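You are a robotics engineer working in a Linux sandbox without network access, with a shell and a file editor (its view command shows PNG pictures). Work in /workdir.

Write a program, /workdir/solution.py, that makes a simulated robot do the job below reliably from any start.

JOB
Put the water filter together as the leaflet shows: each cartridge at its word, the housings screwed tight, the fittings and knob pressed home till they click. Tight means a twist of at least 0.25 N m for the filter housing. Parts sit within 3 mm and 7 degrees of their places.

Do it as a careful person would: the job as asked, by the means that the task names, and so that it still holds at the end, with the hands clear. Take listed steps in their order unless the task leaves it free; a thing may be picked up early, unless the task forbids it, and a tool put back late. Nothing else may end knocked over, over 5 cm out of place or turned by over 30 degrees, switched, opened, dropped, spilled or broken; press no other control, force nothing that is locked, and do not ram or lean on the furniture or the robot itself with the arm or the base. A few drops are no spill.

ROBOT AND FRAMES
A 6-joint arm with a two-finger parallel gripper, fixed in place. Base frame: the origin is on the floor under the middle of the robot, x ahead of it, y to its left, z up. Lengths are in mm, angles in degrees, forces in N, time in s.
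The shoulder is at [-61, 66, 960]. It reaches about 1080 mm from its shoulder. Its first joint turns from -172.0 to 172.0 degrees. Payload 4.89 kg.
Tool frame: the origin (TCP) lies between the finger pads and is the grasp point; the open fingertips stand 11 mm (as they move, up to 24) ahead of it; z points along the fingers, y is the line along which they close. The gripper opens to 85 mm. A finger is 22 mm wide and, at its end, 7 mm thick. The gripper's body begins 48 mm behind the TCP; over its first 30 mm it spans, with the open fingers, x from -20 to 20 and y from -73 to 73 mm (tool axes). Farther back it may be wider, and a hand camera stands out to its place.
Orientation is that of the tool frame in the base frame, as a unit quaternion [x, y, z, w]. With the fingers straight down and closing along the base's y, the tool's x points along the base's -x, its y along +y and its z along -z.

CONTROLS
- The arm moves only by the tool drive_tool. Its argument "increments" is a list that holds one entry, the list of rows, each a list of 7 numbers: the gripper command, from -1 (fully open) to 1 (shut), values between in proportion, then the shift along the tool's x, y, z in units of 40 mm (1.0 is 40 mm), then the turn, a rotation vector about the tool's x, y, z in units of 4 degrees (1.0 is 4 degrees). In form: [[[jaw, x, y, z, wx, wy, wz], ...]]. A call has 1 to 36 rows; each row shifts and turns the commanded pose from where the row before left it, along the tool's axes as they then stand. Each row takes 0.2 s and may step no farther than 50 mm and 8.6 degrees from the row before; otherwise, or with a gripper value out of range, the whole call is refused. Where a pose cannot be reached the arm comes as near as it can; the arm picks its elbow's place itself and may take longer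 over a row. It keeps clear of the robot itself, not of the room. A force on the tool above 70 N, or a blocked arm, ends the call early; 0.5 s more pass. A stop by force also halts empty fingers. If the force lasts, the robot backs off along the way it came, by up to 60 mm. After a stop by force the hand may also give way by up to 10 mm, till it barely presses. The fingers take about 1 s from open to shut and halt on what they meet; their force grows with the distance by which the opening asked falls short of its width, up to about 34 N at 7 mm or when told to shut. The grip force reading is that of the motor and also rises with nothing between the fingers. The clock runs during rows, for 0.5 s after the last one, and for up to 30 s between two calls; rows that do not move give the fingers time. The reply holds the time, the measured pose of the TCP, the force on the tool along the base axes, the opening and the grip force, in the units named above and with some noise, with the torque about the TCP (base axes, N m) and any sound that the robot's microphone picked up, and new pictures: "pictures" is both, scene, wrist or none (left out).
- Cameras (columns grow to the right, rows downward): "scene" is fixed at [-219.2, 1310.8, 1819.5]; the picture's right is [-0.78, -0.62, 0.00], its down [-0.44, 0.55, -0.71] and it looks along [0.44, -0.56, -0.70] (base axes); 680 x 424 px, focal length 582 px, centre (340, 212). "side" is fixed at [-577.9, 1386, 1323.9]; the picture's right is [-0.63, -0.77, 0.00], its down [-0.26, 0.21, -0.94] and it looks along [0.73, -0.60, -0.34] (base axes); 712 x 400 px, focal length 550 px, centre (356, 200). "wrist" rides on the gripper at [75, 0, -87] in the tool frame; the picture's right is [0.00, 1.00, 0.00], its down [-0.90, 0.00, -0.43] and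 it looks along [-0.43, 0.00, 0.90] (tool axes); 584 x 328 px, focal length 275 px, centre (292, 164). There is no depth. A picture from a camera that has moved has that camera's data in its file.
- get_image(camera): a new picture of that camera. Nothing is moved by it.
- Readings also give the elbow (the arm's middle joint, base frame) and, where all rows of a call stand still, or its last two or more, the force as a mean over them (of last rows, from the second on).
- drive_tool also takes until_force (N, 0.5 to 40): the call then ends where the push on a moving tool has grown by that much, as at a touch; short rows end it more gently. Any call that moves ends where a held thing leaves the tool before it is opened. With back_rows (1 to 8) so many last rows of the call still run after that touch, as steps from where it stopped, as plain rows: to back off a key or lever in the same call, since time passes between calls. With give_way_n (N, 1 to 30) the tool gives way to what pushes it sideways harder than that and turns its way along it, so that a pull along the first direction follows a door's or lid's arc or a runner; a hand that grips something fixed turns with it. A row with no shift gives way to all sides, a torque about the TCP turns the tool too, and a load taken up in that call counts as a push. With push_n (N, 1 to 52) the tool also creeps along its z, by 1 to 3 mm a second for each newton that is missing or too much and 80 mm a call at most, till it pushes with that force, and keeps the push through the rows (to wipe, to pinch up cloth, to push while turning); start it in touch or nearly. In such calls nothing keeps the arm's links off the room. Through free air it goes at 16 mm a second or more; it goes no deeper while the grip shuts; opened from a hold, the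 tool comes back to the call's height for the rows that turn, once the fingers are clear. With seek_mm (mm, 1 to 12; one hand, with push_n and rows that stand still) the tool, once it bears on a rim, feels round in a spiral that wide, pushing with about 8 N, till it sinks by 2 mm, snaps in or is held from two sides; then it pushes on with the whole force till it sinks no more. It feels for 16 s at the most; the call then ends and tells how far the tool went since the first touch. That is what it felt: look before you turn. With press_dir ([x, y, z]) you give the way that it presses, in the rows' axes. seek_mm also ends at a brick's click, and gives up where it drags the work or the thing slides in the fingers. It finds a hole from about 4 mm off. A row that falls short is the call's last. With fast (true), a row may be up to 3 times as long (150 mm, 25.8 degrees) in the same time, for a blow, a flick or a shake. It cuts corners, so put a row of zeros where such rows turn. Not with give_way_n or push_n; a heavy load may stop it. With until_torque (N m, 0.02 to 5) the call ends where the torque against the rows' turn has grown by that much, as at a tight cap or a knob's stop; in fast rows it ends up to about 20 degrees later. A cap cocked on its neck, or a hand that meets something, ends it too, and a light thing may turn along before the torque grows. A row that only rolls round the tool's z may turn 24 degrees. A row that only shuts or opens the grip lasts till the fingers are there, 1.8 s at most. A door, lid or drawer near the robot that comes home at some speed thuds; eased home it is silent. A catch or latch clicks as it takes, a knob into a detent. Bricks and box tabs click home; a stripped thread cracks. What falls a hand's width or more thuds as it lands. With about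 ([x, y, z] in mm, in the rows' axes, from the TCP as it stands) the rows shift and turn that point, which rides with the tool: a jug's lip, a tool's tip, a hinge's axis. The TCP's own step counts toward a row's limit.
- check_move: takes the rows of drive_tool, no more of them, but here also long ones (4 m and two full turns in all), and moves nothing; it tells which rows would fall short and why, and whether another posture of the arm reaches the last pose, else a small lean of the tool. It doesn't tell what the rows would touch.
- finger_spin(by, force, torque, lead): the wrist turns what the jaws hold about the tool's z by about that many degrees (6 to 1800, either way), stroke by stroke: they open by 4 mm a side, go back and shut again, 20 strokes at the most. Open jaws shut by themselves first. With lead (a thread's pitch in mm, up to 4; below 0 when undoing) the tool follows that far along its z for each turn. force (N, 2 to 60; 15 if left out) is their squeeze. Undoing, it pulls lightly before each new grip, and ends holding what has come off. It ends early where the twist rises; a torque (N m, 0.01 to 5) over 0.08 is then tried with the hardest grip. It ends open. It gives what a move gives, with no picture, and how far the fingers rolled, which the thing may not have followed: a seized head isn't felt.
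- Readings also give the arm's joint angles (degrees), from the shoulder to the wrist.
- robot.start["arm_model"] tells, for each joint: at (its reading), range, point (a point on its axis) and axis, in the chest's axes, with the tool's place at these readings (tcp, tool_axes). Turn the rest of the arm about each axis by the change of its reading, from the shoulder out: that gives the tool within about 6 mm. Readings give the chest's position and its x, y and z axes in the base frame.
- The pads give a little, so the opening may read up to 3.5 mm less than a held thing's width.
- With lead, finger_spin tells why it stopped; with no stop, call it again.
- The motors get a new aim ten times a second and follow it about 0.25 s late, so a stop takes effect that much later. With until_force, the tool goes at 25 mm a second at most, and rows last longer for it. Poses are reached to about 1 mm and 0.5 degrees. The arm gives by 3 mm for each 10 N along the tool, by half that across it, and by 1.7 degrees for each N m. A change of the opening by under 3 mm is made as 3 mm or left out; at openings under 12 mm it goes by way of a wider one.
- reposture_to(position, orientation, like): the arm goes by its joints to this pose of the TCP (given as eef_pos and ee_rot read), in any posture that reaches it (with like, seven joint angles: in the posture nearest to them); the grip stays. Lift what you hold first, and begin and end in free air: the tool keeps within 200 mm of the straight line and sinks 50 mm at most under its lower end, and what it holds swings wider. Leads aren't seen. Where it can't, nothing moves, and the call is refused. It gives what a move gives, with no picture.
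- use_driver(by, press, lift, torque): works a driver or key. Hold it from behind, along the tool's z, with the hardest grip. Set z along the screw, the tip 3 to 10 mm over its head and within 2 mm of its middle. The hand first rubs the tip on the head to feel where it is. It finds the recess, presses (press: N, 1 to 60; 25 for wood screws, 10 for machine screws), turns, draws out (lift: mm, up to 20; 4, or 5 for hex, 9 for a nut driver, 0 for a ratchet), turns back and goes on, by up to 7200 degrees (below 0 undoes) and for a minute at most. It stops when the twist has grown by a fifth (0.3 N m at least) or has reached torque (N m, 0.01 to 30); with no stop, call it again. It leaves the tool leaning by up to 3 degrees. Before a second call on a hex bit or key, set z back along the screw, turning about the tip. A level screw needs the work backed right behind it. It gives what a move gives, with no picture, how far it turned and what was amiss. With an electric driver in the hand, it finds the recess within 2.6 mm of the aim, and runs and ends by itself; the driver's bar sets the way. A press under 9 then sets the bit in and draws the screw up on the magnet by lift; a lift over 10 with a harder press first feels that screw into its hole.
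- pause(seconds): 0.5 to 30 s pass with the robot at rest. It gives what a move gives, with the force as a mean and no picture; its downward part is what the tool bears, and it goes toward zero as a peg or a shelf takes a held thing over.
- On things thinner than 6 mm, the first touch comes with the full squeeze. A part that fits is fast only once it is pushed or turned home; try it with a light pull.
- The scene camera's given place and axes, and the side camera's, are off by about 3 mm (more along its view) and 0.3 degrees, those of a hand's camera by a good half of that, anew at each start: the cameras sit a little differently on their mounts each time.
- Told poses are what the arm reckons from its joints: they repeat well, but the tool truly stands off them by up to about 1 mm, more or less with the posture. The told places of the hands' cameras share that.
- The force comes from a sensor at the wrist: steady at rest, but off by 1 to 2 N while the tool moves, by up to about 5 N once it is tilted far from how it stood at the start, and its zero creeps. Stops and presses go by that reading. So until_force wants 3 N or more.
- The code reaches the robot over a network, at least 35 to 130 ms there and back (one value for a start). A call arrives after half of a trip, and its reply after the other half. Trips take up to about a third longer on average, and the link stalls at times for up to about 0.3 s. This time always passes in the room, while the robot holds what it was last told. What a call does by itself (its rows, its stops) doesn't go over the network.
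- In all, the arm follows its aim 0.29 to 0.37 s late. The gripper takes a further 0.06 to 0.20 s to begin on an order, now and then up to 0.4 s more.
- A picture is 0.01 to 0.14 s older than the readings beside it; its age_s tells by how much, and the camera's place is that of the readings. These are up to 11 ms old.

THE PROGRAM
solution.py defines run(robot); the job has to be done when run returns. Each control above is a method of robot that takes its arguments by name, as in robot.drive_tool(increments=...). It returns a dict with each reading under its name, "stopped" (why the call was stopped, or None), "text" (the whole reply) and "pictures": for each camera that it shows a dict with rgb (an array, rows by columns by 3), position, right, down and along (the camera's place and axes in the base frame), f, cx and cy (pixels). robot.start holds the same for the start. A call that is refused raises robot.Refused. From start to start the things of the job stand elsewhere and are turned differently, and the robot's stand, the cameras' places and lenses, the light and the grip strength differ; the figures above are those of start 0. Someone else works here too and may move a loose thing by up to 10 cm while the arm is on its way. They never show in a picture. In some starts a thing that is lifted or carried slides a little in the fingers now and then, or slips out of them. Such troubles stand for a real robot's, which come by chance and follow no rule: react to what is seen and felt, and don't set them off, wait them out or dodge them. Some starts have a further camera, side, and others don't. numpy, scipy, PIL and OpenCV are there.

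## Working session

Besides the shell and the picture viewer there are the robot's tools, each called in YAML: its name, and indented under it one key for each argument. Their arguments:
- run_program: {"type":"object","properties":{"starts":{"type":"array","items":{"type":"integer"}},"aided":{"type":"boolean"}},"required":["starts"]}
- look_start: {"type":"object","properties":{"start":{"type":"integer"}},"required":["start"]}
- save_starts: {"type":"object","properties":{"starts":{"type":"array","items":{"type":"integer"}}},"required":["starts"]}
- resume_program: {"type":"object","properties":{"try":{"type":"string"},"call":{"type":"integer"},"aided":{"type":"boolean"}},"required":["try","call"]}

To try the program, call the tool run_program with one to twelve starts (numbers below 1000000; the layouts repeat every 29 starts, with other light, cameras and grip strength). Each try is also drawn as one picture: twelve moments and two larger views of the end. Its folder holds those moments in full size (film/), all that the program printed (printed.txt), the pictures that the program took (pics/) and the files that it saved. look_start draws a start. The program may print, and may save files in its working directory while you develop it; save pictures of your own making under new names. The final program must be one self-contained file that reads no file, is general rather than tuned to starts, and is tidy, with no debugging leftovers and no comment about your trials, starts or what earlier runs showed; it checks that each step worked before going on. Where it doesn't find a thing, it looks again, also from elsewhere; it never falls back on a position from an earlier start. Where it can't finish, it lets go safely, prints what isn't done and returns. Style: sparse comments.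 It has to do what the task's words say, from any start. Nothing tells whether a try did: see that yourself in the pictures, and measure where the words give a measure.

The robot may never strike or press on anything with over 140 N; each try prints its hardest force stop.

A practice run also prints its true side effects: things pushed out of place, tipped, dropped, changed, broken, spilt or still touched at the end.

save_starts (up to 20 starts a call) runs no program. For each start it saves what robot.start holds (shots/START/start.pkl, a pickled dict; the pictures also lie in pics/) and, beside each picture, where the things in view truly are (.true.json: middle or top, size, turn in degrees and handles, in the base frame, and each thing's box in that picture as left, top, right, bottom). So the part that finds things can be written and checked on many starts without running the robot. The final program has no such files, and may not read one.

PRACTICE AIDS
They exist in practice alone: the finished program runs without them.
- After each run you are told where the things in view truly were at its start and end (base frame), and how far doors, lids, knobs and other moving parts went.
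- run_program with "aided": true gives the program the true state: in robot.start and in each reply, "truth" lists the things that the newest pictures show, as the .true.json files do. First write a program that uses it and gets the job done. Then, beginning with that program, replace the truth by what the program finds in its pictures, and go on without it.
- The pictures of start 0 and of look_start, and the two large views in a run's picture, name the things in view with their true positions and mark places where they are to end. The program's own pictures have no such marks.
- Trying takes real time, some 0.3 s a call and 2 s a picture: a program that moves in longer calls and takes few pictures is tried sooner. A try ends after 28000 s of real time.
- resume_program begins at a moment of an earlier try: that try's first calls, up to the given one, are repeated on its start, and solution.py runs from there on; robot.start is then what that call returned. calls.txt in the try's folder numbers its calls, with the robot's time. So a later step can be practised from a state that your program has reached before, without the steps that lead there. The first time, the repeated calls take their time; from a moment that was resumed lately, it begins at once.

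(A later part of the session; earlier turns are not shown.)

```bash
cd /workdir && cat src/f_find.py
```

```text
def fit(solid, T, views, spans, others=(), prior=None, camera=False):
    """Draw the outline onto the pictures' edges. spans: how far to search (px) in each round.

    prior: a pose, a pivot and a 6 x 6 weight that hold the fit to it. With camera, the hand
    camera's mounting error is fitted too and the views are corrected for it.
    """
    for span in spans:
        pivot = T[:3, 3] if prior is None else apply(T @ inv(prior[0]), prior[1])
        A, b = np.diag([1e-2] * 3 + [3.] * 3 + [.05] * 3 + [1e4] * 3), np.zeros(12)
        for view in views:
            edges = Outline(view, solid, T, others)
            if len(edges) < 3:
                continue
            miss, weight = edges.search(span)
            rate = edges.rates()
            J = np.hstack([rate, np.cross(edges.points - pivot, rate),
                           -rate @ view.R, -np.cross(edges.points - view.eye, rate) @ view.R])
            weight = weight / (1 + (3 * miss / span / edges.zoom) ** 2)
            A += J.T @ (J * weight[:, None])
            b += J.T @ (weight * miss)
        if prior is not None:
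            A[:6, :6] += prior[2]
            b[:6] += prior[2] @ np.r_[prior[1] - pivot, Rotation.from_matrix(prior[0][:3, :3] @ T[:3, :3].T).as_rotvec()]
        n = 12 if camera else 6
        step = np.linalg.solve(A[:n, :n], b[:n])
        T = nudge(T, step[:6], pivot)
        for view in views if camera else ():
            view.correct(view.error @ nudge(np.eye(4), step[6:], np.zeros(3)))
    return T


def scan(solid, T, views, moves, others=()):
    """The pose, of T after each of some small moves, whose outline the views show best."""
    score = np.zeros(len(moves))
    for view in views:
        edges = Outline(view, solid, T, others)
        if len(edges):
            score += edges.evidence(view.project(apply(moves, edges.points)).swapaxes(0, 1))[0].sum(0)
    return moves[score.argmax()] @ T


def slides(T, xs, ys=(0,), turns=(0,)):
    """Moves along the x and y axes of T, with turns about its z axis."""
    x, y, degrees = (a.ravel() for a in np.meshgrid(xs, ys, turns))
    return T @ frame(turn(Z, degrees), np.column_stack([x, y, 0 * x])) @ inv(T)


def level(T, pivot=None, slack=0.01):
    """A prior that lets a pose slide and turn on its support, and leave it by about slack (mm)."""
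    firm = 1 / slack ** 2
    return T, T[:3, 3] if pivot is None else pivot, np.diag([0, 0, firm, 400 * firm, 400 * firm, 0])


def match(solid, T, view, others=(), span=1.2):
    """The share of the expected outline that the view shows, and how long that outline is."""
    edges = Outline(view, solid, T, others)
    if len(edges) < 3:
        return 0, 0
    miss, weight = edges.search(span)
    return float(np.mean(weight * (np.abs(miss) < span * edges.zoom))), len(edges)


def base_guesses(view):
    """Poses of the base at which the row of coloured ports fits a view, the best first."""
    count, _, stats, middles = cv2.connectedComponentsWithStats((view.tones[TONE['green']] > .4).astype(np.uint8))
    spots = view.ground(middles[1:][stats[1:, cv2.CC_STAT_AREA] < 900], TABLE + 35)
    spots = spots[np.linalg.norm(spots - HUB, axis=1) < 1100]
    if not len(spots):
        return []
    R = turn(Z, np.arange(0, 360, 1.5))
    T = np.concatenate([frame(R, spots[:, None] - R @ (x, PORT_Y, 35)).reshape(-1, 4, 4) for x in (-40, 40)])
    score = 0
    for x, tone in PORTS.items():
        if tone != 'metal':
            blurred = cv2.dilate(view.tones[TONE[tone]], np.ones((3, 3)))
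            score = score + sample(blurred, view.project(apply(T, (x, PORT_Y, 35)))) / 7
    slab = [(x, y, DECK) for x in (-135, -43, 43, 135) for y in (-15, 20, 55)]
    score = score * sample(view.tones[TONE['white']], view.project(apply(T, slab))).mean(1)
    return [T[i] for i in np.argsort(-score)[:2] if score[i] > .35]


def find_base(views):
    best, found = .6, None
    for view in views:
        for T in base_guesses(view):
            T = fit(BASE.solid, T, [view], (5, 4, 3, 2), prior=level(T))
            share, length = match(BASE.solid, T, view, span=2)
            if share > best and length > 150:
                best, found = share, T
    return found


# ---------------------------------------------------------------- finding things

class Thing:
    """slack: how far (mm) its height may be off; small where it rests on a known level."""

    def __init__(self, kind, T, slack=.01):
        self.kind, self.T, self.slack, self.share, self.doubts = kind, T, slack, 1, 0

    @property
    def place(self):
        return apply(self.T, self.kind.middle)

    def meets(self, other, depth=3):
        if np.linalg.norm(self.place - other.place) > self.kind.radius + other.kind.radius:
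            return False
        small, large = sorted((self, other), key=lambda thing: thing.kind.radius)
        if large.kind is LEAFLET:
            x, y, _ = apply(inv(large.T), small.place)
            return abs(x) < 215 and -3 < y < 170
        points = small.kind.points
        if small.T[2, 2] > .9:
            points = points[points[:, 2] > min(13, points[:, 2].max() - 1)]
        inside = large.kind.solid.distance(apply(inv(large.T) @ small.T, points))
        return np.mean(inside < -depth) > .04 or small.kind is large.kind and np.mean(inside < 1) > .4


def screens(things, near, reach=70):
    """Those of the things that may hide a part of near."""
    def close(thing):
        gap = thing.place - near.place
        return thing is not near and np.linalg.norm(gap[:2]) < thing.kind.radius + near.kind.radius + reach
    return [(thing.kind.solid, thing.T) for thing in things if close(thing)]


def support(thing, views, others=(), span=1.3):
    """The share of a thing's outline that the views show."""
    shares = np.array([match(thing.kind.solid, thing.T, view, others, span) for view in views]).reshape(-1, 2)
    return shares[:, 0] @ shares[:, 1] / (shares[:, 1].sum() + 8)


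def best_views(views, thing, count):
    seen = [view for view in views if view.shows(thing.place, margin=12)[0]]
    return sorted(seen, key=lambda view: np.linalg.norm((view.eye - thing.place) * [1.3, 1.3, 1]))[:count]


def settle(thing, views, others=(), reach=4):
    """The thing with its pose fitted to views in which it may be off by about reach (mm)."""
    solid = thing.kind.solid
    zoom = max(view.zoom(np.linalg.norm(view.eye - thing.place)) for view in views)
    steps = np.linspace(-reach, reach, 2 * int(reach * zoom / 1.3) + 1)
    T = scan(solid, thing.T, views, slides(np.eye(4), steps, steps), others)
    T = fit(solid, T, views, (3.5, 3, 2.5, 2, 1.5, 1.5), others, level(T, apply(T, thing.kind.middle), thing.slack))
    return Thing(thing.kind, T, thing.slack)


def read_dial(T, view):
    """The gauge's pose T, turned so that the needle points as in the view."""
    degrees = np.arange(0, 360, 1.5)
    points = apply(T @ spin(degrees), [(r, 0, 34.6) for r in np.arange(3, 9.6, .5)])
    if T[2, 2] < .9 or not view.shows(points[::10]).all():
        return None
    return T @ spin(degrees[sample(view.colour, view.project(points))[..., 1:].sum((1, 2)).argmin()] - NEEDLE)


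def find_leaflet(views, bench):
    T = bench @ shift(0, 220, 0)
    for moves in ((0,), np.arange(-75, 110, 1.5), np.arange(-7, 7, .5)), (np.arange(-150, 150, 1.5),):
        T = scan(LEAFLET.solid, T, views, slides(T, *moves))
    leaflet = settle(Thing(LEAFLET, T), views)
    return [leaflet] if support(leaflet, views) > .15 else []


def at_rest(thing, bench):
    """The thing put exactly into the one of its rests that it is near, or None."""
    T = inv(bench) @ thing.T
    for rest in thing.kind.rests:
        if thing.kind.repeat == 0 and abs(rest[2, 2]) < .9:
            rest = rest @ spin(heading(rest[2, :3]) - heading(T[2, :3]))
        R = T[:3, :3] @ rest[:3, :3].T
        S = spin(np.degrees(np.arctan2(R[1, 0] - R[0, 1], R[0, 0] + R[1, 1]))) @ rest
        gap = apply(T, thing.kind.middle) - apply(S, thing.kind.middle)
        if abs(gap[2]) < 3.5 and apart(S, T) < np.clip(300 / thing.kind.radius, 5, 14):
            return Thing(thing.kind, bench @ moved(S, gap * [1, 1, 0]))
    return None


def odd_rests(kind):
    """Poses in which a thing may lie on or lean against others."""
    rests = []
    for rest, (pitch, height) in itertools.product(kind.rests, ((-22, 0), (22, 0), (0, BLOCK_TOP + 4), (0, 42))):
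        T = frame(turn(Y, pitch)) @ rest
        if rest[2, 2] < .9 or not pitch or kind is SEAL:
            rests.append(moved(T, (height - apply(T, kind.points)[:, 2].min()) * Z))
    return rests


def pattern(kind, rest):
    """How a thing at rest looks from above: points, their tones, and weights for and against."""
    points = apply(rest, kind.points)
    cell = np.clip(kind.radius / 30, 1.2, 4)
    low, high = points.min(0) - 12, points.max(0) + 12
    x, y = np.meshgrid(np.arange(low[0], high[0], cell), np.arange(low[1], high[1], cell))
    eye = 1e5 * Z
    rays = unit(np.column_stack([x.ravel(), y.ravel(), 0 * x.ravel()]) - eye)
    depth, piece = (a.reshape(x.shape) for a in kind.solid.cast(apply(inv(rest), eye), rays @ rest[:3, :3]))
    tone, z = kind.solid.tone[piece], eye[2] + depth * rays[:, 2].reshape(x.shape)
    telling = (piece >= 0) & (tone != TONE['grey'])
    nearest = tuple(ndimage.distance_transform_edt(~telling, return_distances=False, return_indices=True))
    tone = np.where(telling, tone, np.bincount(tone[telling]).argmax())
    z, gap = z[nearest], cell * ndimage.distance_transform_edt(piece < 0)
    picks = [np.flatnonzero(mask) for mask in (telling, (gap > 3.5) & (gap < 8.5) | (piece >= 0) & ~telling)]
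    picks = [np.random.default_rng(0).permutation(pick)[:int(40 + kind.radius * 1.2)] for pick in picks]
    weight = np.r_[np.full(len(picks[0]), 1 / len(picks[0])), np.full(len(picks[1]), -.8 / len(picks[1]))]
    pick = np.concatenate(picks)
    return np.column_stack([x.flat[pick], y.flat[pick], z.flat[pick]]), tone.flat[pick], weight


class Chart:
    """Views laid over one another on level planes above a part of the bench."""

    def __init__(self, views, bench, low, high, cell=2.5):
        self.views, self.bench, self.low, self.cell = views, bench, np.array(low, float), cell
        self.size = tuple(((np.array(high) - self.low) / cell).astype(int))
        self.layers, self.weights = {}, {}

    def warp(self, view, image, z):
        origin = apply(self.bench, (*self.low, z)) - view.eye
        lens = np.array([[view.f, 0, view.middle[0]], [0, view.f, view.middle[1]], [0, 0, 1]])
        H = lens @ view.R.T @ np.column_stack([self.bench[:3, :2] * self.cell, origin])
        return cv2.warpPerspective(image, H, self.size, flags=cv2.INTER_LINEAR | cv2.WARP_INVERSE_MAP)

    def layer(self, tone, z):
        if z not in self.weights:
            x, y = np.meshgrid(*(self.low[i] + self.cell * np.arange(self.size[i], dtype=np.float32) for i in (0, 1)))
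            eyes = [apply(inv(self.bench), view.eye) for view in self.views]
            weights = [self.warp(view, view.clear, z) / (1 + ((x - e[0]) ** 2 + (y - e[1]) ** 2) / (e[2] - z) ** 2) ** 3
                       * (e[2] > z + 40) for view, e in zip(self.views, eyes)]
            self.weights[z] = (np.array(weights) / (sum(weights) + .01)).astype(np.float32)
        if (tone, z) not in self.layers:
            self.layers[tone, z] = sum(weight * self.warp(view, view.cues[TONES[tone]], z)
                                       for view, weight in zip(self.views, self.weights[z]))
        return self.layers[tone, z]

    def guesses(self, kind, rest, count):
        """The poses, all turns of rest, at which the chart looks most like the kind."""
        points, tones, weights = pattern(kind, rest)
        centre = apply(rest, kind.middle) * [1, 1, 0]
        repeat = kind.repeat if rest[2, 2] > .99 else 360
        turns = np.arange(0, repeat or 1, np.clip(330 / kind.radius, 3, 15))
        pad = int(np.linalg.norm((points - centre)[:, :2], axis=1).max() / self.cell) + 2
        keys = [(tone, 4 * round(z / 4)) for tone, z in zip(tones, points[:, 2])]
        padded = {key: np.pad(self.layer(*key), pad, 'edge') for key in set(keys)}
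        w, h = self.size
        best, best_turn = np.full((h, w), -1, np.float32), np.zeros((h, w))
        for degrees in turns:
            score = np.zeros((h, w), np.float32)
            cells = np.rint(apply(spin(degrees), points - centre)[:, :2] / self.cell).astype(int) + pad
            for key, (i, j), weight in zip(keys, cells, weights):
                score = cv2.scaleAdd(padded[key][j:j + h, i:i + w], weight, score)
            best_turn[score > best] = degrees
            best = np.maximum(best, score)
        peaks = np.argwhere((best == cv2.dilate(best, disc(7 / self.cell))) & (best > .08))
        peaks = peaks[np.argsort(-best[tuple(peaks.T)])[:count]]
        return [(best[j, i], self.bench @ shift(*(self.low + self.cell * np.array([i, j])), 0)
                 @ spin(best_turn[j, i]) @ shift(-centre) @ rest) for j, i in peaks]

    def find(self, kind, rests, known, count=1, tries=6, enough=.3, slack=.01):
        """Up to count things of a kind that lie clear of the known ones, the surest first."""
        guesses = sorted((guess for rest in rests for guess in self.guesses(kind, rest, 40)),
                         key=lambda guess: -guess[0])
        tried = []
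        for score, T in guesses:
            if sum(share > .55 for share, _, _ in tried) >= count and score < .8 * min(t[1] for t in tried if t[0] > .55):
                break
            thing = Thing(kind, T)
            views = best_views(self.views, thing, 4)
            if len(tried) >= tries + 2 * count - 2 or not views:
                continue
            if any(thing.meets(other, 6) for other in known):
                continue
            others = screens(known, thing)
            starts = [T]
            if T[2, 2] < .5 and kind.repeat == 0:
                starts.append(nudge(T, np.r_[0, 0, 0, np.pi * Z], thing.place))
            fits = [settle(Thing(kind, S, slack), views, others, max(4, kind.radius / 12)) for S in starts]
            tried.append(max(((support(thing, views, others), score, thing) for thing in fits), key=lambda t: t[0]))
        found = []
        Chart.log = [(round(a, 2), round(float(b), 2), apply(inv(self.bench), c.place).round()) for a, b, c in tried]  #dbg
        for share, score, thing in sorted(tried, key=lambda t: -t[0] - .5 * t[1]):
            if share > enough and len(found) < count and not any(thing.meets(other) for other in known + found):
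                found.append(thing)
                thing.share = share
        return found

    def filled(self, z):
        """Where no view looks through the level z onto the bare bench."""
        return np.max([self.warp(view, view.bare, z) for view in self.views], 0) < .7
```

```bash
cd /workdir && cat src/i_bench.py dev/dbg.py dev/build.sh dev/p1.py dev/p2.py dev/lib.py
```

```text
# ---------------------------------------------------------------- keeping track of the bench

class Changed(Exception):
    """Things are not as they were taken to be, so the step has to be planned anew."""


class Stuck(Exception):
    """The job can't go on."""


KIT = [(HOUSING, 3), *((kind, 1) for kind in CARTRIDGES[::-1]), (SEAL, 3), (LINK, 2), (ELBOW, 1), (STOPPER, 1),
       (GAUGE, 1), (KNOB, 1), (SPOUT, 1)]
TOUR = ((420, 150), (420, -70), (240, -80), (240, 170), (60, 170), (60, -80), (-110, -70), (-110, 150), (-290, 130),
        (-290, -60))
AREA = np.array([(-420, -290), (480, 370)])


def weights(axes, shifts, turns):
    """A fit's 6 x 6 prior weight from weights along and about three axes."""
    return linalg.block_diag(axes @ np.diag(shifts) @ axes.T, axes @ np.diag(turns) @ axes.T)


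class Bench:
    """Knows where things are, and moves the hand about to look at them."""

    def __init__(self, robot):
        self.arm, self.error = Arm(robot), np.eye(4)
        self.base, self.loose, self.fitted, self.failures = None, [], [], []
        self.frame, self.strange, self.cover = None, None, 0

    def things(self, *without):
        fitted = [Thing(site.kind, self.base.T @ site.home) for site in self.fitted]
        return [thing for thing in [self.base, *self.loose, *fitted] if thing not in without]

    def space(self, *without):
        heights = stamped(np.maximum(self.strange, self.cover), self.frame, self.things(*without))
        return Space(self.frame, heights, self.failures)

    def view(self):
        view = self.arm.view()
        view.correct(self.error)
        note('view', len(PICS), np.round(view.tool[:3, 3]), self.arm.reply['t'])  #dbg
        PICS.append(0)  #dbg
        return view

    def path(self, space, T, width, load=None):
        path = space.route(self.arm.aim, T, width, load)
        for x, y in ((0, -60), (200, 0), (-150, -60)) if path is None else ():
            middle = frame(DOWN, apply(self.frame, (x, y, 300)))
            middle = frame(orientation(Posture(middle).angles * [1, 0, 0, 0]), middle[:3, 3])
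            legs = space.route(self.arm.aim, middle, width, load), space.route(middle, T, width, load)
            if None not in legs:
                return legs[0] + legs[1]
        return path

    def travel(self, space, T, width):
        """Bring the empty hand to pose T with that opening, and take a view. None if there is no way."""
        arm = self.arm
        path = self.path(space, T, min(width, arm.opening))
        if path is None:
            return None
        jaws = [width] if abs(width - arm.jaws) > 1 else []
        if not arm.follow(jaws + path if width < arm.opening else path + jaws, look=True):
            note('travel cut', arm.reply['text'], T, arm.pose)  #dbg
            self.failures.append(T)
            arm.line(moved(arm.aim, 30 * Z), 15)
            return None
        return self.view()

    def look_at(self, target, distance, space=None, facing=None, tilt=0):
        """A view of a point, if possible with the camera's side of the hand facing that way."""
        space, width = space or self.space(), max(self.arm.opening, 50)
        for reach in (distance, distance + 50, distance + 120):
            poses, tilts = lookouts(self.arm.mount, target, reach)
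            cost = effort(self.arm.aim, poses) + .35 * np.abs(tilts - tilt)
            if facing is not None:
                cost += .15 * angle(poses[:, :3, 0] * [1, 1, 0], facing)
            order = np.argsort(cost)[:300]
            for index in order[space.free(poses[order], width, WIDE)][:3]:
                view = self.travel(space, poses[index], width)
                if view:
                    return view
        return None

    def look_round(self, target, distance):
        """Views of a point from two sides."""
        space = self.space()
        first = self.look_at(target, distance, space, tilt=15)
        aside = self.arm.aim[:3, 1] * [1, 1, 0] * distance / 3
        second = self.look_at(target + aside, distance, space) or self.look_at(target - aside, distance, space)
        return [view for view in (first, second) if view]

    def tour(self, stops, space):
        views = [self.look_at(apply(self.frame, (x, y, 0)), 370, space, -self.frame[:3, 1]) for x, y in stops]
        return [view for view in views if view]

    def first_sight(self):
        """The base's pose from the first pictures, or from views to either side."""
        arm = self.arm
        pictures = arm.robot.start['pictures']
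        T = find_base([self.view()]) if 'wrist' in pictures else None
        if T is None:
            T = find_base([View(picture) for name, picture in pictures.items() if name != 'wrist'])
        start = moved(arm.aim, 80 * Z)
        for degrees in (90, 180, -90, 0):
            if T is None:
                arm.line(start @ spin(degrees), look=True)
                T = find_base([self.view()])
        if T is None:
            raise Stuck('the filter base was not found')
        return T

    def survey(self):
        """Look over the whole bench, calibrate the hand camera on the base, and find the kit."""
        T = self.frame = self.first_sight()
        self.base, self.strange = Thing(BASE, T), first_heights(T)
        self.cover = np.clip((cell_places()[1] - 110) * 2.5, 175, 420).astype(np.float32)
        space = self.space()
        views = self.tour(TOUR, space)
        T = fit(BASE.solid, T, views, (10, 10, 8, 6, 4), prior=level(T))
        close = [self.look_at(apply(T, 30 * Z), 280, space, side * T[:3, 0], 20) for side in (-1, 1)]
        views += [view for view in close if view]
        T = fit(BASE.solid, T, views, (8, 8, 6, 6, 5, 4, 4, 3, 3, 2, 2, 1.5, 1.5), prior=level(T), camera=True)
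        self.error, self.frame, self.base = views[0].error, T, Thing(BASE, T)
        self.loose = find_leaflet(views, T)
        chart = Chart(views, T, *AREA)
        for kind, count in [(BLOCK, 1), (RACK, 1), *KIT]:
            self.loose += chart.find(kind, kind.rests[:2], self.things(), count)
        note('survey', [(t.kind.name[:4], round(float(t.share), 2)) for t in self.loose])  #dbg
        self.strange, self.cover = strange_heights(views, T, self.things(), False), 60
        for thing in [thing for thing in self.loose if thing.kind.fans and thing.share < .48]:
            self.loose.remove(thing)
            self.admit(thing)
        for kind, count in KIT:
            if self.count(kind) < count:
                self.search(chart, kind, count - self.count(kind))
        self.strange = strange_heights(views, T, self.things(), all(self.count(kind) == count for kind, count in KIT))
        self.cover = 0

    def count(self, kind):
        return sum(thing.kind is kind for thing in self.things())

    def admit(self, thing):
        """Look closely at what may be a thing, and take it up if it is one."""
        self.loose.append(thing)
        views = self.look_round(thing.place, 190 + thing.kind.radius)
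        self.loose.remove(thing)
        if not views:
            return None
        others = screens(self.things(), thing)
        thing.slack = 3
        thing = settle(settle(thing, views, others), views, others, 2)
        resting = at_rest(thing, self.frame)
        thing = settle(resting, views, others, 2) if resting else thing
        share = support(thing, views, others)
        note('admit', thing.kind.name, round(share, 2), bool(resting), self.local(thing.T))  #dbg
        if share < (.36 if resting else .42) or any(thing.meets(other) for other in self.things()):
            return None
        self.loose.append(thing)
        return thing

    def search(self, chart, kind, count=1):
        """Find things of a kind in a chart, however they lie."""
        found = []
        for rests, slack in ((kind.rests, .01), (odd_rests(kind), 3)):
            for thing in chart.find(kind, rests, self.things(), count + 1, enough=.27, slack=slack):
                if len(found) < count:
                    found += filter(None, [self.admit(thing)])
            if len(found) == count:
                break
        return found

    def seek(self, kind, near=None):
        """Find a thing that has gone astray: near a point, else anywhere on the bench."""
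        note('seek', kind.name, near)  #dbg
        self.cover = 100 if kind.radius > 40 else 45
        try:
            found = []
            if near is not None:
                centre = apply(inv(self.frame), near) * [1, 1, 0]
                views = self.look_round(apply(self.frame, centre), 340)
                low, high = np.clip([centre[:2] - 190, centre[:2] + 190], *AREA)
                found = self.search(Chart(views, self.frame, low, high), kind) if views else []
            for offset in ((0, 0), (-45, 40)):
                if not found:
                    found = self.search(Chart(self.tour(np.add(TOUR, offset), self.space()), self.frame, *AREA), kind)
            return found[0] if found else None
        finally:
            self.cover = 0

    def lose(self, thing, near):
        self.loose.remove(thing)
        found = self.seek(thing.kind, near)
        if found:
            found.doubts = thing.doubts + (np.linalg.norm(found.place - thing.place) < 6)
        raise Changed

    def confirm(self, thing, views):
        """Refit a thing to close views of it, and make sure that its neighbours are still in place."""
        others = screens(self.things(thing), thing)
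        seen = settle(thing, views, others)
        share = support(seen, views[-1:], others)
        note('confirm', thing.kind.name, round(share, 2), np.round(seen.place - thing.place, 1), round(float(apart(seen.T, thing.T)), 1))  #dbg
        if share < .27 and thing.doubts < 2:
            self.lose(thing, thing.place)
        if share >= .27:
            thing.T = seen.T
        for other in self.loose:
            gap = np.linalg.norm(other.place - thing.place) - other.kind.radius
            if other is not thing and other.kind.fans and not other.doubts and gap < 130:
                share, length = match(other.kind.solid, other.T, views[-1], screens(self.things(), other, 150), 3)
                if length > 45 and share < .13:
                    note('neighbour', other.kind.name, round(share, 2), length)  #dbg
                    self.lose(other, other.place)

    def sight_base(self, view, spot, others=()):
        """The base's pose as this view has it around a spot on it."""
        T = self.base.T
        others = [*others, *screens(self.things(), self.base, 0)]
        prior = T, apply(T, spot), weights(np.eye(3), (8, 8, 8), (3e6, 3e6, 2e5))
        seen = fit(BASE.solid, T, [view], (3.5, 3, 2.5, 2, 1.5, 1.5), others, prior)
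        share, length = match(BASE.solid, seen, view, others, 1.5)
        note('base', round(share, 2), length, np.round(apply(inv(T) @ seen, spot) - spot, 1), round(float(heading((inv(T) @ seen)[:3, 0])), 2))  #dbg
        if length < 60:
            return T
        if share < .3:
            return None
        self.base.T = frame(turn(Z, heading(seen[:3, 0])), (*seen[:2, 3], TABLE))
        return seen

    def refind_base(self, views):
        T = find_base(views)
        T = fit(BASE.solid, self.base.T if T is None else T, views, (10, 8, 6, 4, 3, 2, 1.5), screens(self.things(), self.base, 0),
                level(self.base.T if T is None else T))
        self.base.T = T

    def local(self, T):  #dbg
        T = inv(self.base.T) @ T  #dbg
        return np.round(T[:3, 3], 1), 'tilt', round(float(angle(T[:3, 2], Z)), 1), 'yaw', round(float(heading(T[:3, 0] if abs(T[2, 2]) > .7 else T[:3, 2])), 1)  #dbg


import os, pickle, time
PICS = []
STOP_AFTER_SURVEY = False
KINDS = {k.name: k for k in [BASE, BLOCK, RACK, LEAFLET] + [k for k, _ in KIT]}
np.set_printoptions(suppress=True, precision=2, linewidth=200)
def note(*a):
    with open('log.txt', 'a') as f: print(*a, file=f)
def delta(A, B, tool):
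    p = apply(tool, 14 * Z)
    D = B @ inv(A)
    return str(np.round((apply(D, p) - p) @ tool[:3, :3], 1)) + str(np.round(Rotation.from_matrix(D[:3, :3]).as_rotvec(degrees=True) @ tool[:3, :3], 1))
def dump(job):
    sites = [s for st in job.steps for s in st]
    return dict(t=job.arm.reply['t'], error=job.error, base=job.base.T, frame=job.frame, strange=job.strange[::4, ::4].copy(), aim=job.arm.aim, jaws=job.arm.jaws,
                loose=[(t.kind.name, t.T, t.slack) for t in job.loose], fitted=[(sites.index(s), s.home) for s in job.fitted])
def load(job, d):
    sites = [s for st in job.steps for s in st]
    job.error, job.base, job.frame = d['error'], Thing(BASE, d['base']), d['frame']
    job.strange = np.kron(d['strange'], np.ones((4, 4))).astype(np.float32)
    job.loose = [Thing(KINDS[n], T, s) for n, T, s in d['loose']]
    job.fitted = [sites[i] for i, _ in d['fitted']]
    for i, h in d['fitted']: sites[i].home = h
def checkpoint(job):
    pickle.dump(dump(job), open('state%02d.pkl' % len(job.fitted), 'wb'))
    note('checkpoint', len(job.fitted), job.arm.reply['t'])
RESUME = None
def restore(job):
    if RESUME and job.arm.reply['t'] > 1:
        d = pickle.load(open(RESUME, 'rb')); load(job, d); job.arm.jaws = d['jaws']
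#!/bin/bash
cd /workdir; (cat src/*.py dev/dbg.py; for x in "$@"; do echo "$x"; done) > solution.py; python -c "import solution" && wc -l solution.py; rm -rf __pycache__
from v3 import *
import os
def state_from_survey(n):
    f=f'/tmp/state{n}.pkl'
    if not os.path.exists(f):
        d,V,B,E=cal(n);loose=find_leaflet(V[:10],B);ch=Chart(V[:10],B,*AREA);base=Thing(BASE,B)
        for kind,count in [(BLOCK,1),(RACK,1),*KIT]:
            f_=ch.find(kind,kind.rests[:2],[base]+loose,count,enough=.35)
            if len(f_)<count or (kind is SPOUT and n in(50,56)):
                f_=Chart(V,B,*AREA).find(kind,odd_rests(kind)+kind.rests,[base]+loose,count,slack=3);print('odd',n,kind.name,[(t.share,apply(inv(B),t.place)) for t in f_])
            loose+=f_
        H=strange_heights(V[:10],B,[base]+loose,True)
        pickle.dump(dict(error=E,base=B,frame=B,strange=H[::4,::4].copy(),aim=V[9].tool,loose=[(t.kind.name,t.T,t.slack) for t in loose],fitted=[]),open(f,'wb'))
    return pickle.load(open(f,'rb'))
def get_state(n):
    g=sorted(glob.glob(f'/workdir/runs/*_start{n}/state00.pkl'))
    return pickle.load(open(g[-1],'rb')) if g else state_from_survey(n)
class Dummy:
    start=start(0)
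def plan_all(n,verbose=False):
    d=get_state(n);job=Job(Dummy);load(job,d);job.arm.aim=d['aim'];job.extent=[Thing(t.kind,t.T) for t in job.things()]
    job.seek=lambda k:None;out=[];t0=time.time()
    for step in job.steps:
        for _ in range(12):
            sites=[s for s in step if s not in job.fitted]
            if not sites: break
            t1=time.time()
            for site in sites:
                c=job.choose(site)
                if c: break
            else: out.append('FAIL '+sites[0].kind.name);print(n,n%29,' '.join(out));return job
            part,m=c;near=standoff(part.kind,m.hold,m.width)
            p=job.path(job.space(),backed(part.T@m.hold,near),m.gape)
            til=[int(angle((T@m.hold)[:3,2],-Z)) for T in (part.T,m.target)]
            part.T=m.target;job.arm.aim=backed(part.T@m.hold,near);dt=time.time()-t1
            fin=job.sits(part,site) and part.kind is site.kind
            if m.cost>9 or not fin or p is None or verbose: out.append(f"{part.kind.name[:4]}{'' if fin else '>port' if m.seated else '>table'}({m.cost:.0f},{til[0]}/{til[1]},w{m.width:.0f}{',%.0fs'%dt if dt>3 else ''}){'' if p else 'NOPATH'}")
            if fin:
                if part.kind is HOUSING: site.home=moved(site.home,-6*Z)
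                elif part.kind not in CARTRIDGES:
                    sp=7 if part.kind is SPOUT else 0
                    h=Holds(job.space(part),part.kind,job.base.T@site.home,[(a,sp,c) for a,_,c in PLACE],presses(part.kind))
                    if h.costs.min()>32: out.append(f'press {part.kind.name} {h.costs.min()-28:.0f}')
                job.loose.remove(part);job.fitted.append(site)
        else: out.append('LOOP')
    print(n,n%29,' '.join(out),'%.0fs'%(time.time()-t0));return job
if __name__=='__main__':
    for n in eval(sys.argv[1]): plan_all(n,len(sys.argv)>2)
from p1 import *
def goal_report(n,upto,site_i=None,grips=None,spare=6,drop=None,width=None):
    d=get_state(n);job=Job(Dummy);load(job,d);job.loose=[t for t in job.loose if not t.kind.fans]
    sites=[s for st in job.steps for s in st];job.fitted=[sites[i] for i in upto]
    for s in job.fitted:
        if s.kind is HOUSING: s.home=moved(s.home,-6*Z)
    site=sites[site_i];kind=site.kind;sp=job.space();T=moved(job.base.T@site.home,(site.drop if drop is None else drop)*Z);g=grips or kind.grips
    P=(T@kind.turns[:,None]@g.poses);W=np.broadcast_to(g.widths,P.shape[:2]).ravel();C=np.broadcast_to(g.costs,P.shape[:2]).ravel();P=P.reshape(-1,4,4)
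    L=inv(job.base.T)@P;tilt=angle(P[:,:3,2],-Z).round();az=heading(-L[:,:3,2]).round();cam=(L[:,2,0]>0)
    rows={}
    for i in np.flatnonzero((tilt<=75)&(tilt>=35)&(np.abs(P[:,2,1])<.1)):
        if width and abs(W[i]-width)>1: continue
        h=[[float(sp.headroom(P[i],pts,m)) for pts,m in zip(hand_points(round(W[i]+spare)),M)] for M in (TIGHT,SNUG)]
        ok=[int(h[k][0]>FLOOR and h[k][1]>M[1] and h[k][2]>M[2]) for k,M in enumerate((TIGHT,SNUG))]
        pos=Posture(P[i]).possible();why=''.join(c for c,v,m in zip('pkb',h[0],(FLOOR,)+TIGHT[1:]) if v<=m)+('' if pos else 'r')
        rows.setdefault((int(tilt[i]),'up' if cam[i] else 'dn'),{}).setdefault(int(az[i]),[]).append(why or 'oO'[ok[1]])
    print(kind.name)
    for k in sorted(rows): print('  ',k,' '.join(f"{a}:{'/'.join(v)}" for a,v in sorted(rows[k].items()) if len(rows[k])<5 or any('o' in x.lower() for x in v)))
if __name__=='__main__':
    goal_report(63,range(7),7)
    goal_report(63,range(11),11)
    goal_report(63,range(12),12,width=33)
    goal_report(63,range(15),15)
    goal_report(63,range(15),15,presses(SPOUT),7,0)
import glob,pickle,sys,time
sys.path.insert(0,'/workdir/dev')
for f in sorted(glob.glob('/workdir/src/*.py')): exec(compile(open(f).read(),f,'exec'))
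exec(open('/workdir/dev/dbg.py').read())
from truth import truth
from ortho import sheet
np.set_printoptions(suppress=True,precision=2,linewidth=160)
def start(s): return pickle.load(open(f'/workdir/shots/{s}/start.pkl','rb'))
_st=start(0)
MOUNT=inv(frame(Rotation.from_quat(_st['ee_rot']).as_matrix(),_st['eef_pos']))@camera_pose(_st['pictures']['wrist'])
```

```bash
cd /workdir && cat src/j_job.py
```

```text
# ---------------------------------------------------------------- the job

SEARCH = ((0, 0), (1.8, 0), (-1.8, 0), (3.6, 0), (-3.6, 0), (0, 1.8), (0, -1.8), (5.4, 0), (-5.4, 0))
TIGHT_TWIST = .3


def sight_load(kind, held, view):
    """A held part's pose in the tool's frame, as a view shows it; it may have slid between the pads."""
    axes, pivot = view.tool[:3, :3], apply(view.tool, 14 * Z)
    ray = unit(pivot - view.eye)
    firm = weights(np.column_stack([ray, axes[:, 1], np.cross(ray, axes[:, 1])]), (60, 20, 4), (4e3, 2e4, 4e3))

    def fitted(T):
        T = fit(kind.solid, T, [view], (2.5, 2, 1.5, 1.5), prior=(T, pivot, firm))
        share, length = match(kind.solid, T, view)
        return share * min(length, 40) / 40, T

    share, T = fitted(view.tool @ held)
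    pads = frame(axes @ turn(X, -90), pivot)
    steps = np.arange(-13, 13.1, 1)
    slid = scan(kind.solid, view.tool @ held, [view], slides(pads, steps, steps, np.arange(-20, 21, 4)))
    slid_share, slid = fitted(fitted(slid)[1])
    note('load', kind.name, round(share, 2), delta(view.tool @ held, T, view.tool), 'slid', round(slid_share, 2), delta(view.tool @ held, slid, view.tool))  #dbg
    if slid_share > max(1.2 * share + .04, .25):
        T = slid
    elif share < .15:
        return held
    return inv(view.tool) @ T


def presses(kind):
    """Tool poses in a part's frame that bear on it from above."""
    if kind is SPOUT:
        return Grips(fan(15.5 * Z, Y, -Z, 18.5, dips=(.5,), tilts=(45, -45, 52, -52, 60, -60)))
    grips = fan(kind.points[:, 2].max() * Z, Y, -Z, 50.5 if kind is SEAL else 0, (.5,), tilts=(0,))
    return Grips([(S @ G, *rest) for S in spin(np.arange(0, 180, 15)) for G, *rest in grips])


class Job(Bench):
    def __init__(self, robot):
        super().__init__(robot)
        self.steps = leaflet_steps()

    def misfit(self, part, site):
        """How a part stands off its site: sideways, upward, tilted and turned."""
        T = inv(self.base.T @ site.home) @ part.T
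        repeat = 360 if part.kind.marked else part.kind.repeat
        turned = abs(wrap(heading(T[:3, 0]) * 360 / repeat)) * repeat / 360 if repeat else 0
        return np.hypot(*T[:2, 3]), T[2, 3], angle(T[:3, 2], Z), turned

    def sits(self, part, site):
        aside, above, tilt, turned = self.misfit(part, site)
        high = {SEAL: 19, HOUSING: 3.5}.get(part.kind, 4.5 if part.kind in CARTRIDGES else 8)
        return aside < 4 and above < high and tilt < (20 if part.kind is SEAL else 10) and turned < 4.5

    def on_base(self, part):
        x, y, z = apply(inv(self.base.T) @ part.T, part.kind.points).T
        return np.any((np.abs(x) < 142) & (np.abs(y) < 64) & (z > DECK - 3))

    def planner(self, part, *without):
        return Planner(self.space(part, *without), part, self.extent)

    def fail(self, pose):
        self.failures.append(pose)
        raise Changed

    def choose(self, site):
        """The next part to move for a site, and how."""
        for part in self.loose:
            if part.kind.fans and part.kind is not site.kind and self.on_base(part):
                move = self.planner(part).aside()
                if move:
                    return part, move
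        parts = [part for part in self.loose if part.kind is site.kind]
        if not parts and not self.seek(site.kind):
            raise Stuck(f'no {site.kind.name} was found')
        parts = sorted((part for part in self.loose if part.kind is site.kind),
                       key=lambda part: np.linalg.norm(part.place - apply(self.base.T, site.home[:3, 3])))
        for part in [part for part in parts if self.on_base(part)] + parts:
            move = self.planner(part).home(site, self.base.T)
            if move:
                return part, move
        for part, other in itertools.product(parts, self.loose):
            gap = np.linalg.norm(other.place - part.place) - other.kind.radius - part.kind.radius
            if other is not part and other.kind.fans and gap < 70 and self.planner(part, other).home(site, self.base.T):
                move = self.planner(other).aside()
                if move:
                    return other, move
        return None

    def pick(self, part, move):
        """Grip a part; its pose in the tool's frame."""
        arm, kind, planned = self.arm, part.kind, part.T
        space, near = self.space(), standoff(kind, move.hold, move.width)
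        views = []
        for back in (near + 60, near):
            pose = backed(part.T @ move.hold, back)
            if back > near and not space.free(pose, move.gape, SNUG)[0]:
                continue
            if views:
                arm.line(pose, 20, look=True)
            views.append(self.view() if views else self.travel(space, pose, move.gape))
            if views[-1] is None:
                self.fail(part.T @ move.hold)
            self.confirm(part, views if part.slack > .1 else views[-1:])
            if kind.marked and (T := read_dial(part.T, views[-1])) is not None:
                part.T = T
            if np.linalg.norm(part.place - apply(planned, kind.middle)) > 4 or apart(part.T, planned) > 7:
                raise Changed
        pose = part.T @ move.hold
        arm.line(pose, 5, until_force=6)
        short = np.linalg.norm(arm.pose[:3, 3] - pose[:3, 3])
        if short < 3.5:
            if arm.stopped:
                arm.line(moved(arm.aim, 1.2 * Z))
            arm.grip(0, look=True, loaded=True)
        note('pick', kind.name, 'short', round(short, 1), arm.stopped, 'opening', arm.opening, move.width, 'F', arm.force)  #dbg
        if short >= 3.5 or not -4.5 < arm.opening - move.width < 3.5:
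            arm.grip(move.gape)
            arm.line(backed(arm.aim, near), 10)
            self.failures.append(pose)
            self.lose(part, part.place)
        view, held = self.view(), inv(arm.pose) @ part.T
        held[1, 3] = inv(move.hold)[1, 3]
        T = view.tool @ held
        prior = level(T, apply(view.tool, 14 * Z), max(part.slack, .1))
        prior[2][:] += weights(np.eye(3), (5, 5, 5), (3e3, 3e3, 3e3))
        others = screens(self.things(part), part)
        seen = fit(kind.solid, T, [view], (3, 2.5, 2, 1.5, 1.5), others, prior)
        share = support(Thing(kind, seen), [view], others)
        note('held', round(share, 2), delta(T, seen, view.tool))  #dbg
        return inv(view.tool) @ seen if share > .25 else held

    def carrying(self, part, width):
        """Make sure that the part is still in the hand."""
        arm = self.arm
        if arm.opening < width - 4.5 or 'left the tool' in (arm.stopped or ''):
            note('dropped', arm.stopped, arm.opening, arm.heard)  #dbg
            near = arm.pose[:3, 3]
            arm.grip(max(width + 10, 30))
            self.lose(part, near)

    def bring(self, part, held, width, target):
        """Carry the part to the pose target; a view from there, or None if there is no way."""
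        space, pose = self.space(part), target @ inv(held)
        path = self.path(space, pose, width, apply(held, part.kind.solid.skin(7)))
        if path is None or not space.free(pose, width, TIGHT)[0]:
            return None
        arrived = self.arm.follow(path, look=True)
        self.carrying(part, width)
        note('bring', arrived, len(path), self.arm.stopped, self.arm.opening)  #dbg
        return self.view() if arrived else None

    def lower(self, pose, width, part):
        """Go down to a pose, or till something is touched."""
        arm = self.arm
        slow = moved(pose, 18 * Z)
        steps = [*between(arm.aim, slow, 5)] if arm.aim[2, 3] > slow[2, 3] else []
        arm.follow(steps + [*between(steps[-1] if steps else arm.aim, pose, 2.2)], loaded=True, until_force=5.5)
        self.carrying(part, width)

    def let_go(self, part, held):
        """Open, draw back, and take a view of the part."""
        arm = self.arm
        width = arm.opening + 6.5
        arm.grip(width, loaded=True)
        near = standoff(part.kind, inv(held), width)
        far = backed(arm.aim, near + 50)
        steps = [arm.aim, *between(arm.aim, backed(arm.aim, near), 9)]
        if self.space(part).free(far, width, SNUG)[0]:
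            steps += [*between(steps[-1], far, 25)]
        arm.follow(steps, look=True)
        return self.view()

    def lay(self, part, held, width, target):
        """Put a held part down on the bench."""
        view = self.bring(part, held, width, moved(target, 15 * Z))
        if view:
            held = sight_load(part.kind, held, view)
            self.lower(moved(target, -2 * Z) @ inv(held), width, part)
        else:
            self.lower(moved(self.arm.aim, (TABLE - self.arm.aim[2, 3]) * Z), width, part)
        part.T = self.arm.pose @ held
        view = self.let_go(part, held)
        resting = at_rest(part, self.frame)
        part.T, part.slack, part.doubts = (resting or part).T, .01 if resting else 3, 0
        self.confirm(part, [view])

    def insert(self, part, held, move, site):
        """Bring a held part down into its site; its pose in the hand then, or None if it won't go."""
        arm, kind, width = self.arm, part.kind, move.width
        local, spot = inv(self.base.T) @ move.target, site.home[:3, 3]
        view = self.bring(part, held, width, moved(move.target, (site.mouth + 14) * Z))
        for attempt, (along, aside) in enumerate(SEARCH):
            if view is None:
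                return None
            held = sight_load(kind, held, view)
            base = self.sight_base(view, spot, [(kind.solid, view.tool @ held)])
            if base is None:
                self.base_lost = True
                return None
            height = (inv(base @ local) @ arm.pose @ held)[2, 3]
            if attempt and height < site.drop + 3.5:
                return held
            pose = base @ local @ inv(held)
            if not self.space(part).free(moved(pose, (site.drop + 3) * Z), width + 5, TIGHT, 0)[0]:
                note('no room')  #dbg
                return None
            sideways = unit(pose[:3, 1] * [1, 1, 0])
            pose = moved(pose, aside * sideways + along * np.cross(sideways, Z))
            if attempt:
                arm.line(moved(arm.aim, 4 * Z), 4, loaded=True)
            arm.line(moved(pose, (height + (4 if attempt else 0)) * Z), 10)
            self.lower(moved(pose, (site.drop - 3.5) * Z), width, part)
            height = (inv(base @ local) @ arm.pose @ held)[2, 3]
            note('insert', kind.name, attempt, 'height', round(height, 1), arm.stopped, arm.force, arm.heard)  #dbg
            if height < site.drop + 3.5:
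                return held
            view = self.view()
        return None

    def sight_seated(self, part, site, view):
        """Refit a part that should be in its site."""
        kind, others = part.kind, screens(self.things(part), part)
        base = self.sight_base(view, site.home[:3, 3], [(kind.solid, part.T)])
        base = self.base.T if base is None else base
        T = frame(turn(Z, heading(part.T[:3, 0])), apply(base, site.home[:3, 3]))
        T = scan(kind.solid, T, [view], moved(np.eye(4), np.outer(np.arange(-1, min(site.mouth, 18), .7), Z)), others)
        T = fit(kind.solid, T, [view], (3, 2.5, 2, 1.5, 1.5), others, (T, T[:3, 3], weights(np.eye(3), (40, 40, 3), (1e4, 1e4, 30))))
        if kind.marked and (dial := read_dial(T, view)) is not None:
            T = dial
        share, length = match(kind.solid, T, view, others)
        part.T, part.slack = self.base.T @ inv(base) @ T, 1
        note('seated', kind.name, round(share, 2), length, np.round(self.misfit(part, site), 1))  #dbg
        return share > .25 and length > 20

    def check_seated(self, part, site, view):
        if not self.sight_seated(part, site, view):
            view = self.look_at(part.place, 200, facing=-self.frame[:3, 1], tilt=30)
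            if not view or not self.sight_seated(part, site, view):
                self.lose(part, part.place)

    def carry(self, part, move, site):
        note('CARRY', part.kind.name, self.local(part.T), 'to', self.local(move.target), 'seated' if move.seated else 'aside', 'cost', round(move.cost, 1), 'gape', move.gape, 'tilts', np.round([angle((T @ move.hold)[:3, 2], -Z) for T in (part.T, move.target)]))  #dbg
        held = self.pick(part, move)
        origin = self.arm.pose @ held
        if not move.seated:
            return self.lay(part, held, move.width, move.target)
        self.base_lost = False
        seated = self.insert(part, held, move, site)
        if seated is None:
            self.failures.append(move.target @ move.hold)
            self.lay(part, held, move.width, origin)
            if self.base_lost:
                self.refind_base(self.look_round(self.base.place, 340))
            return None
        part.T = self.arm.pose @ seated
        part.T = moved(part.T, -self.misfit(part, site)[1] * Z)
        return self.check_seated(part, site, self.let_go(part, seated))

    def press(self, part, site, forces):
        """Bear on a part from above till it clicks."""
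        arm, kind, grips = self.arm, part.kind, presses(part.kind)
        spare = 7 if kind is SPOUT else 0
        tiers = [(margins, spare, dislike) for margins, _, dislike in PLACE]
        holds = Holds(self.space(part), kind, self.base.T @ site.home, tiers, grips)
        costs = holds.costs + .1 * effort(arm.aim, holds.poses)
        if not np.isfinite(costs.min()):
            raise Stuck(f'there is no room to press the {kind.name}')
        hold, width = inv(self.base.T) @ holds.poses[costs.argmin()], grips.widths[0]
        view = self.travel(self.space(), backed(self.base.T @ hold, 65), width + spare)
        if view is None:
            self.fail(self.base.T @ hold)
        if self.sight_seated(part, site, view) and not self.sits(part, site):
            raise Changed
        pose = self.base.T @ hold
        above = moved(pose, (max(self.misfit(part, site)[1], 0) + 5) * Z)
        arm.line(above, 5 if spare else 20, **({'until_force': 6} if spare else {}))
        if spare:
            arm.grip(width)
        arm.heard.clear()
        for force in forces:
            arm.line(moved(pose, -(force / 2 + 4) * Z), 1.5, loaded=True, until_force=force)
            note('press', kind.name, force, np.round(apply(inv(self.base.T), arm.pose[:3, 3]) - hold[:3, 3], 1), arm.stopped, arm.force, arm.heard)  #dbg
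            if arm.heard:
                break
        clicked = bool(arm.heard) and 'pop' not in arm.heard[-1]
        arm.follow([*between(arm.aim, above, 6), *([width + spare] if spare else []), *between(above, backed(above, 60), 12)], look=True)
        self.check_seated(part, site, self.view())
        return clicked

    def screw(self, part, site):
        """Turn a housing down its neck, stroke by stroke, till it is tight."""
        arm, width = self.arm, HOUSING.grips.widths[0]

        def pose(turned):
            top = apply(self.base.T @ site.home, (97.5 - 21 + tip_reach(width) - min(turned / 180, 6)) * Z)
            return frame(turn(Z, Posture(frame(DOWN, top)).angles[0] + 160) @ DOWN, top)

        def stroke(degrees, step, **options):
            before = Posture(arm.pose).angles[3]
            rows = int(np.ceil(abs(degrees) / step))
            arm.follow([*(arm.aim @ spin(np.arange(1, rows + 1) * degrees / rows))], **options)
            return np.round(arm.reply['joint angles'][-1], 1), before

        view = self.travel(self.space(), backed(pose(0), 40), width + 14)
        if view is None:
            raise Changed
        if self.sight_seated(part, site, view) and not self.sits(part, site):
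            raise Changed
        turned, tight = 0, False
        while not tight and turned < 1600:
            arm.line(pose(turned), 5, until_force=8)
            arm.follow([0, backed(arm.aim, -1.2)], loaded=True)
            zero, start = arm.moment[2], Posture(arm.pose).angles[3]
            if abs(arm.opening - width) > 4:
                break
            quick = np.clip(900 - turned, 0, 320)
            if quick:
                stroke(quick, 23, loaded=True, until_torque=.16)
            if not arm.stopped and quick < 320:
                stroke(320 - quick, 4, loaded=True, until_torque=TIGHT_TWIST)
            tight = bool(arm.stopped)
            if tight:
                note('stopped', arm.stopped, round(start - Posture(arm.pose).angles[3]), round(arm.moment[2] - zero, 2), arm.force, arm.heard)  #dbg
                for _ in range(12):
                    if arm.moment[2] - zero > TIGHT_TWIST + .04 or Posture(arm.aim).angles[3] < -166:
                        break
                    stroke(3, 3, loaded=True)
                tight = arm.moment[2] - zero > TIGHT_TWIST
            done = start - Posture(arm.pose).angles[3]
            turned += done
            note('stroke', round(turned), round(arm.moment[2] - zero, 2), arm.force, arm.opening, arm.heard)  #dbg
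            arm.grip(width + 11, loaded=True)
            if not tight:
                stroke(-done, 23)
        arm.grip(width + 11)
        arm.line(backed(arm.aim, 70), 15, look=True)
        site.home = moved(site.home, -6 * Z)
        self.check_seated(part, site, self.view())
        if not tight:
            site.home = moved(site.home, 6 * Z)
        return tight

    def finish(self, part, site):
        """Whether a part that sits in its site is now home."""
        if part.kind is HOUSING:
            return self.screw(part, site)
        if part.kind is SEAL and (self.misfit(part, site)[1] > 2.5 or self.misfit(part, site)[2] > 5):
            self.press(part, site, (7,))
        elif part.kind is not SEAL and part.kind not in CARTRIDGES:
            self.press(part, site, (26, 38))
        aside, above, tilt, turned = self.misfit(part, site)
        return above < 3 and tilt < 7 and turned < 6

    def work_on(self, sites):
        """One move or one finishing touch for a step's open sites."""
        for site in sites:
            for part in self.loose:
                if part.kind is site.kind and self.sits(part, site):
                    if self.finish(part, site):
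                        self.loose.remove(part)
                        self.fitted.append(site)
                        note('DONE', site.kind.name, self.arm.reply['t'])  #dbg
                        checkpoint(self)  #dbg
                    return
        for site in sites:
            if choice := self.choose(site):
                self.carry(*choice, site)
                return
        raise Stuck(f'the {sites[0].kind.name} lies where it cannot be gripped')

    def assemble(self):
        if self.base is None:  #dbg
            self.survey()  #dbg
            checkpoint(self)  #dbg
            if STOP_AFTER_SURVEY: return  #dbg
        self.extent = [Thing(thing.kind, thing.T) for thing in self.things()]
        for step in self.steps:
            for _ in range(8 * len(step) + 4):
                if sites := [site for site in step if site not in self.fitted]:
                    with contextlib.suppress(Changed):
                        self.work_on(sites)
            if any(site not in self.fitted for site in step):
                raise Stuck(f'the {step[0].kind.name} did not go home')

    def withdraw(self):
        self.arm.line(moved(self.arm.aim, max(TABLE + 260 - self.arm.aim[2, 3], 20) * Z), 25)


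def run(robot):
    job = Job(robot)
    restore(job)  #dbg
    try:
        job.assemble()
    except Stuck as reason:
        print('Stopped:', reason)
    job.withdraw()
    left = [site.kind.name for step in job.steps for site in step if site not in job.fitted]
    print('Not done: ' + ', '.join(left) if left else 'The water filter is assembled.')
```

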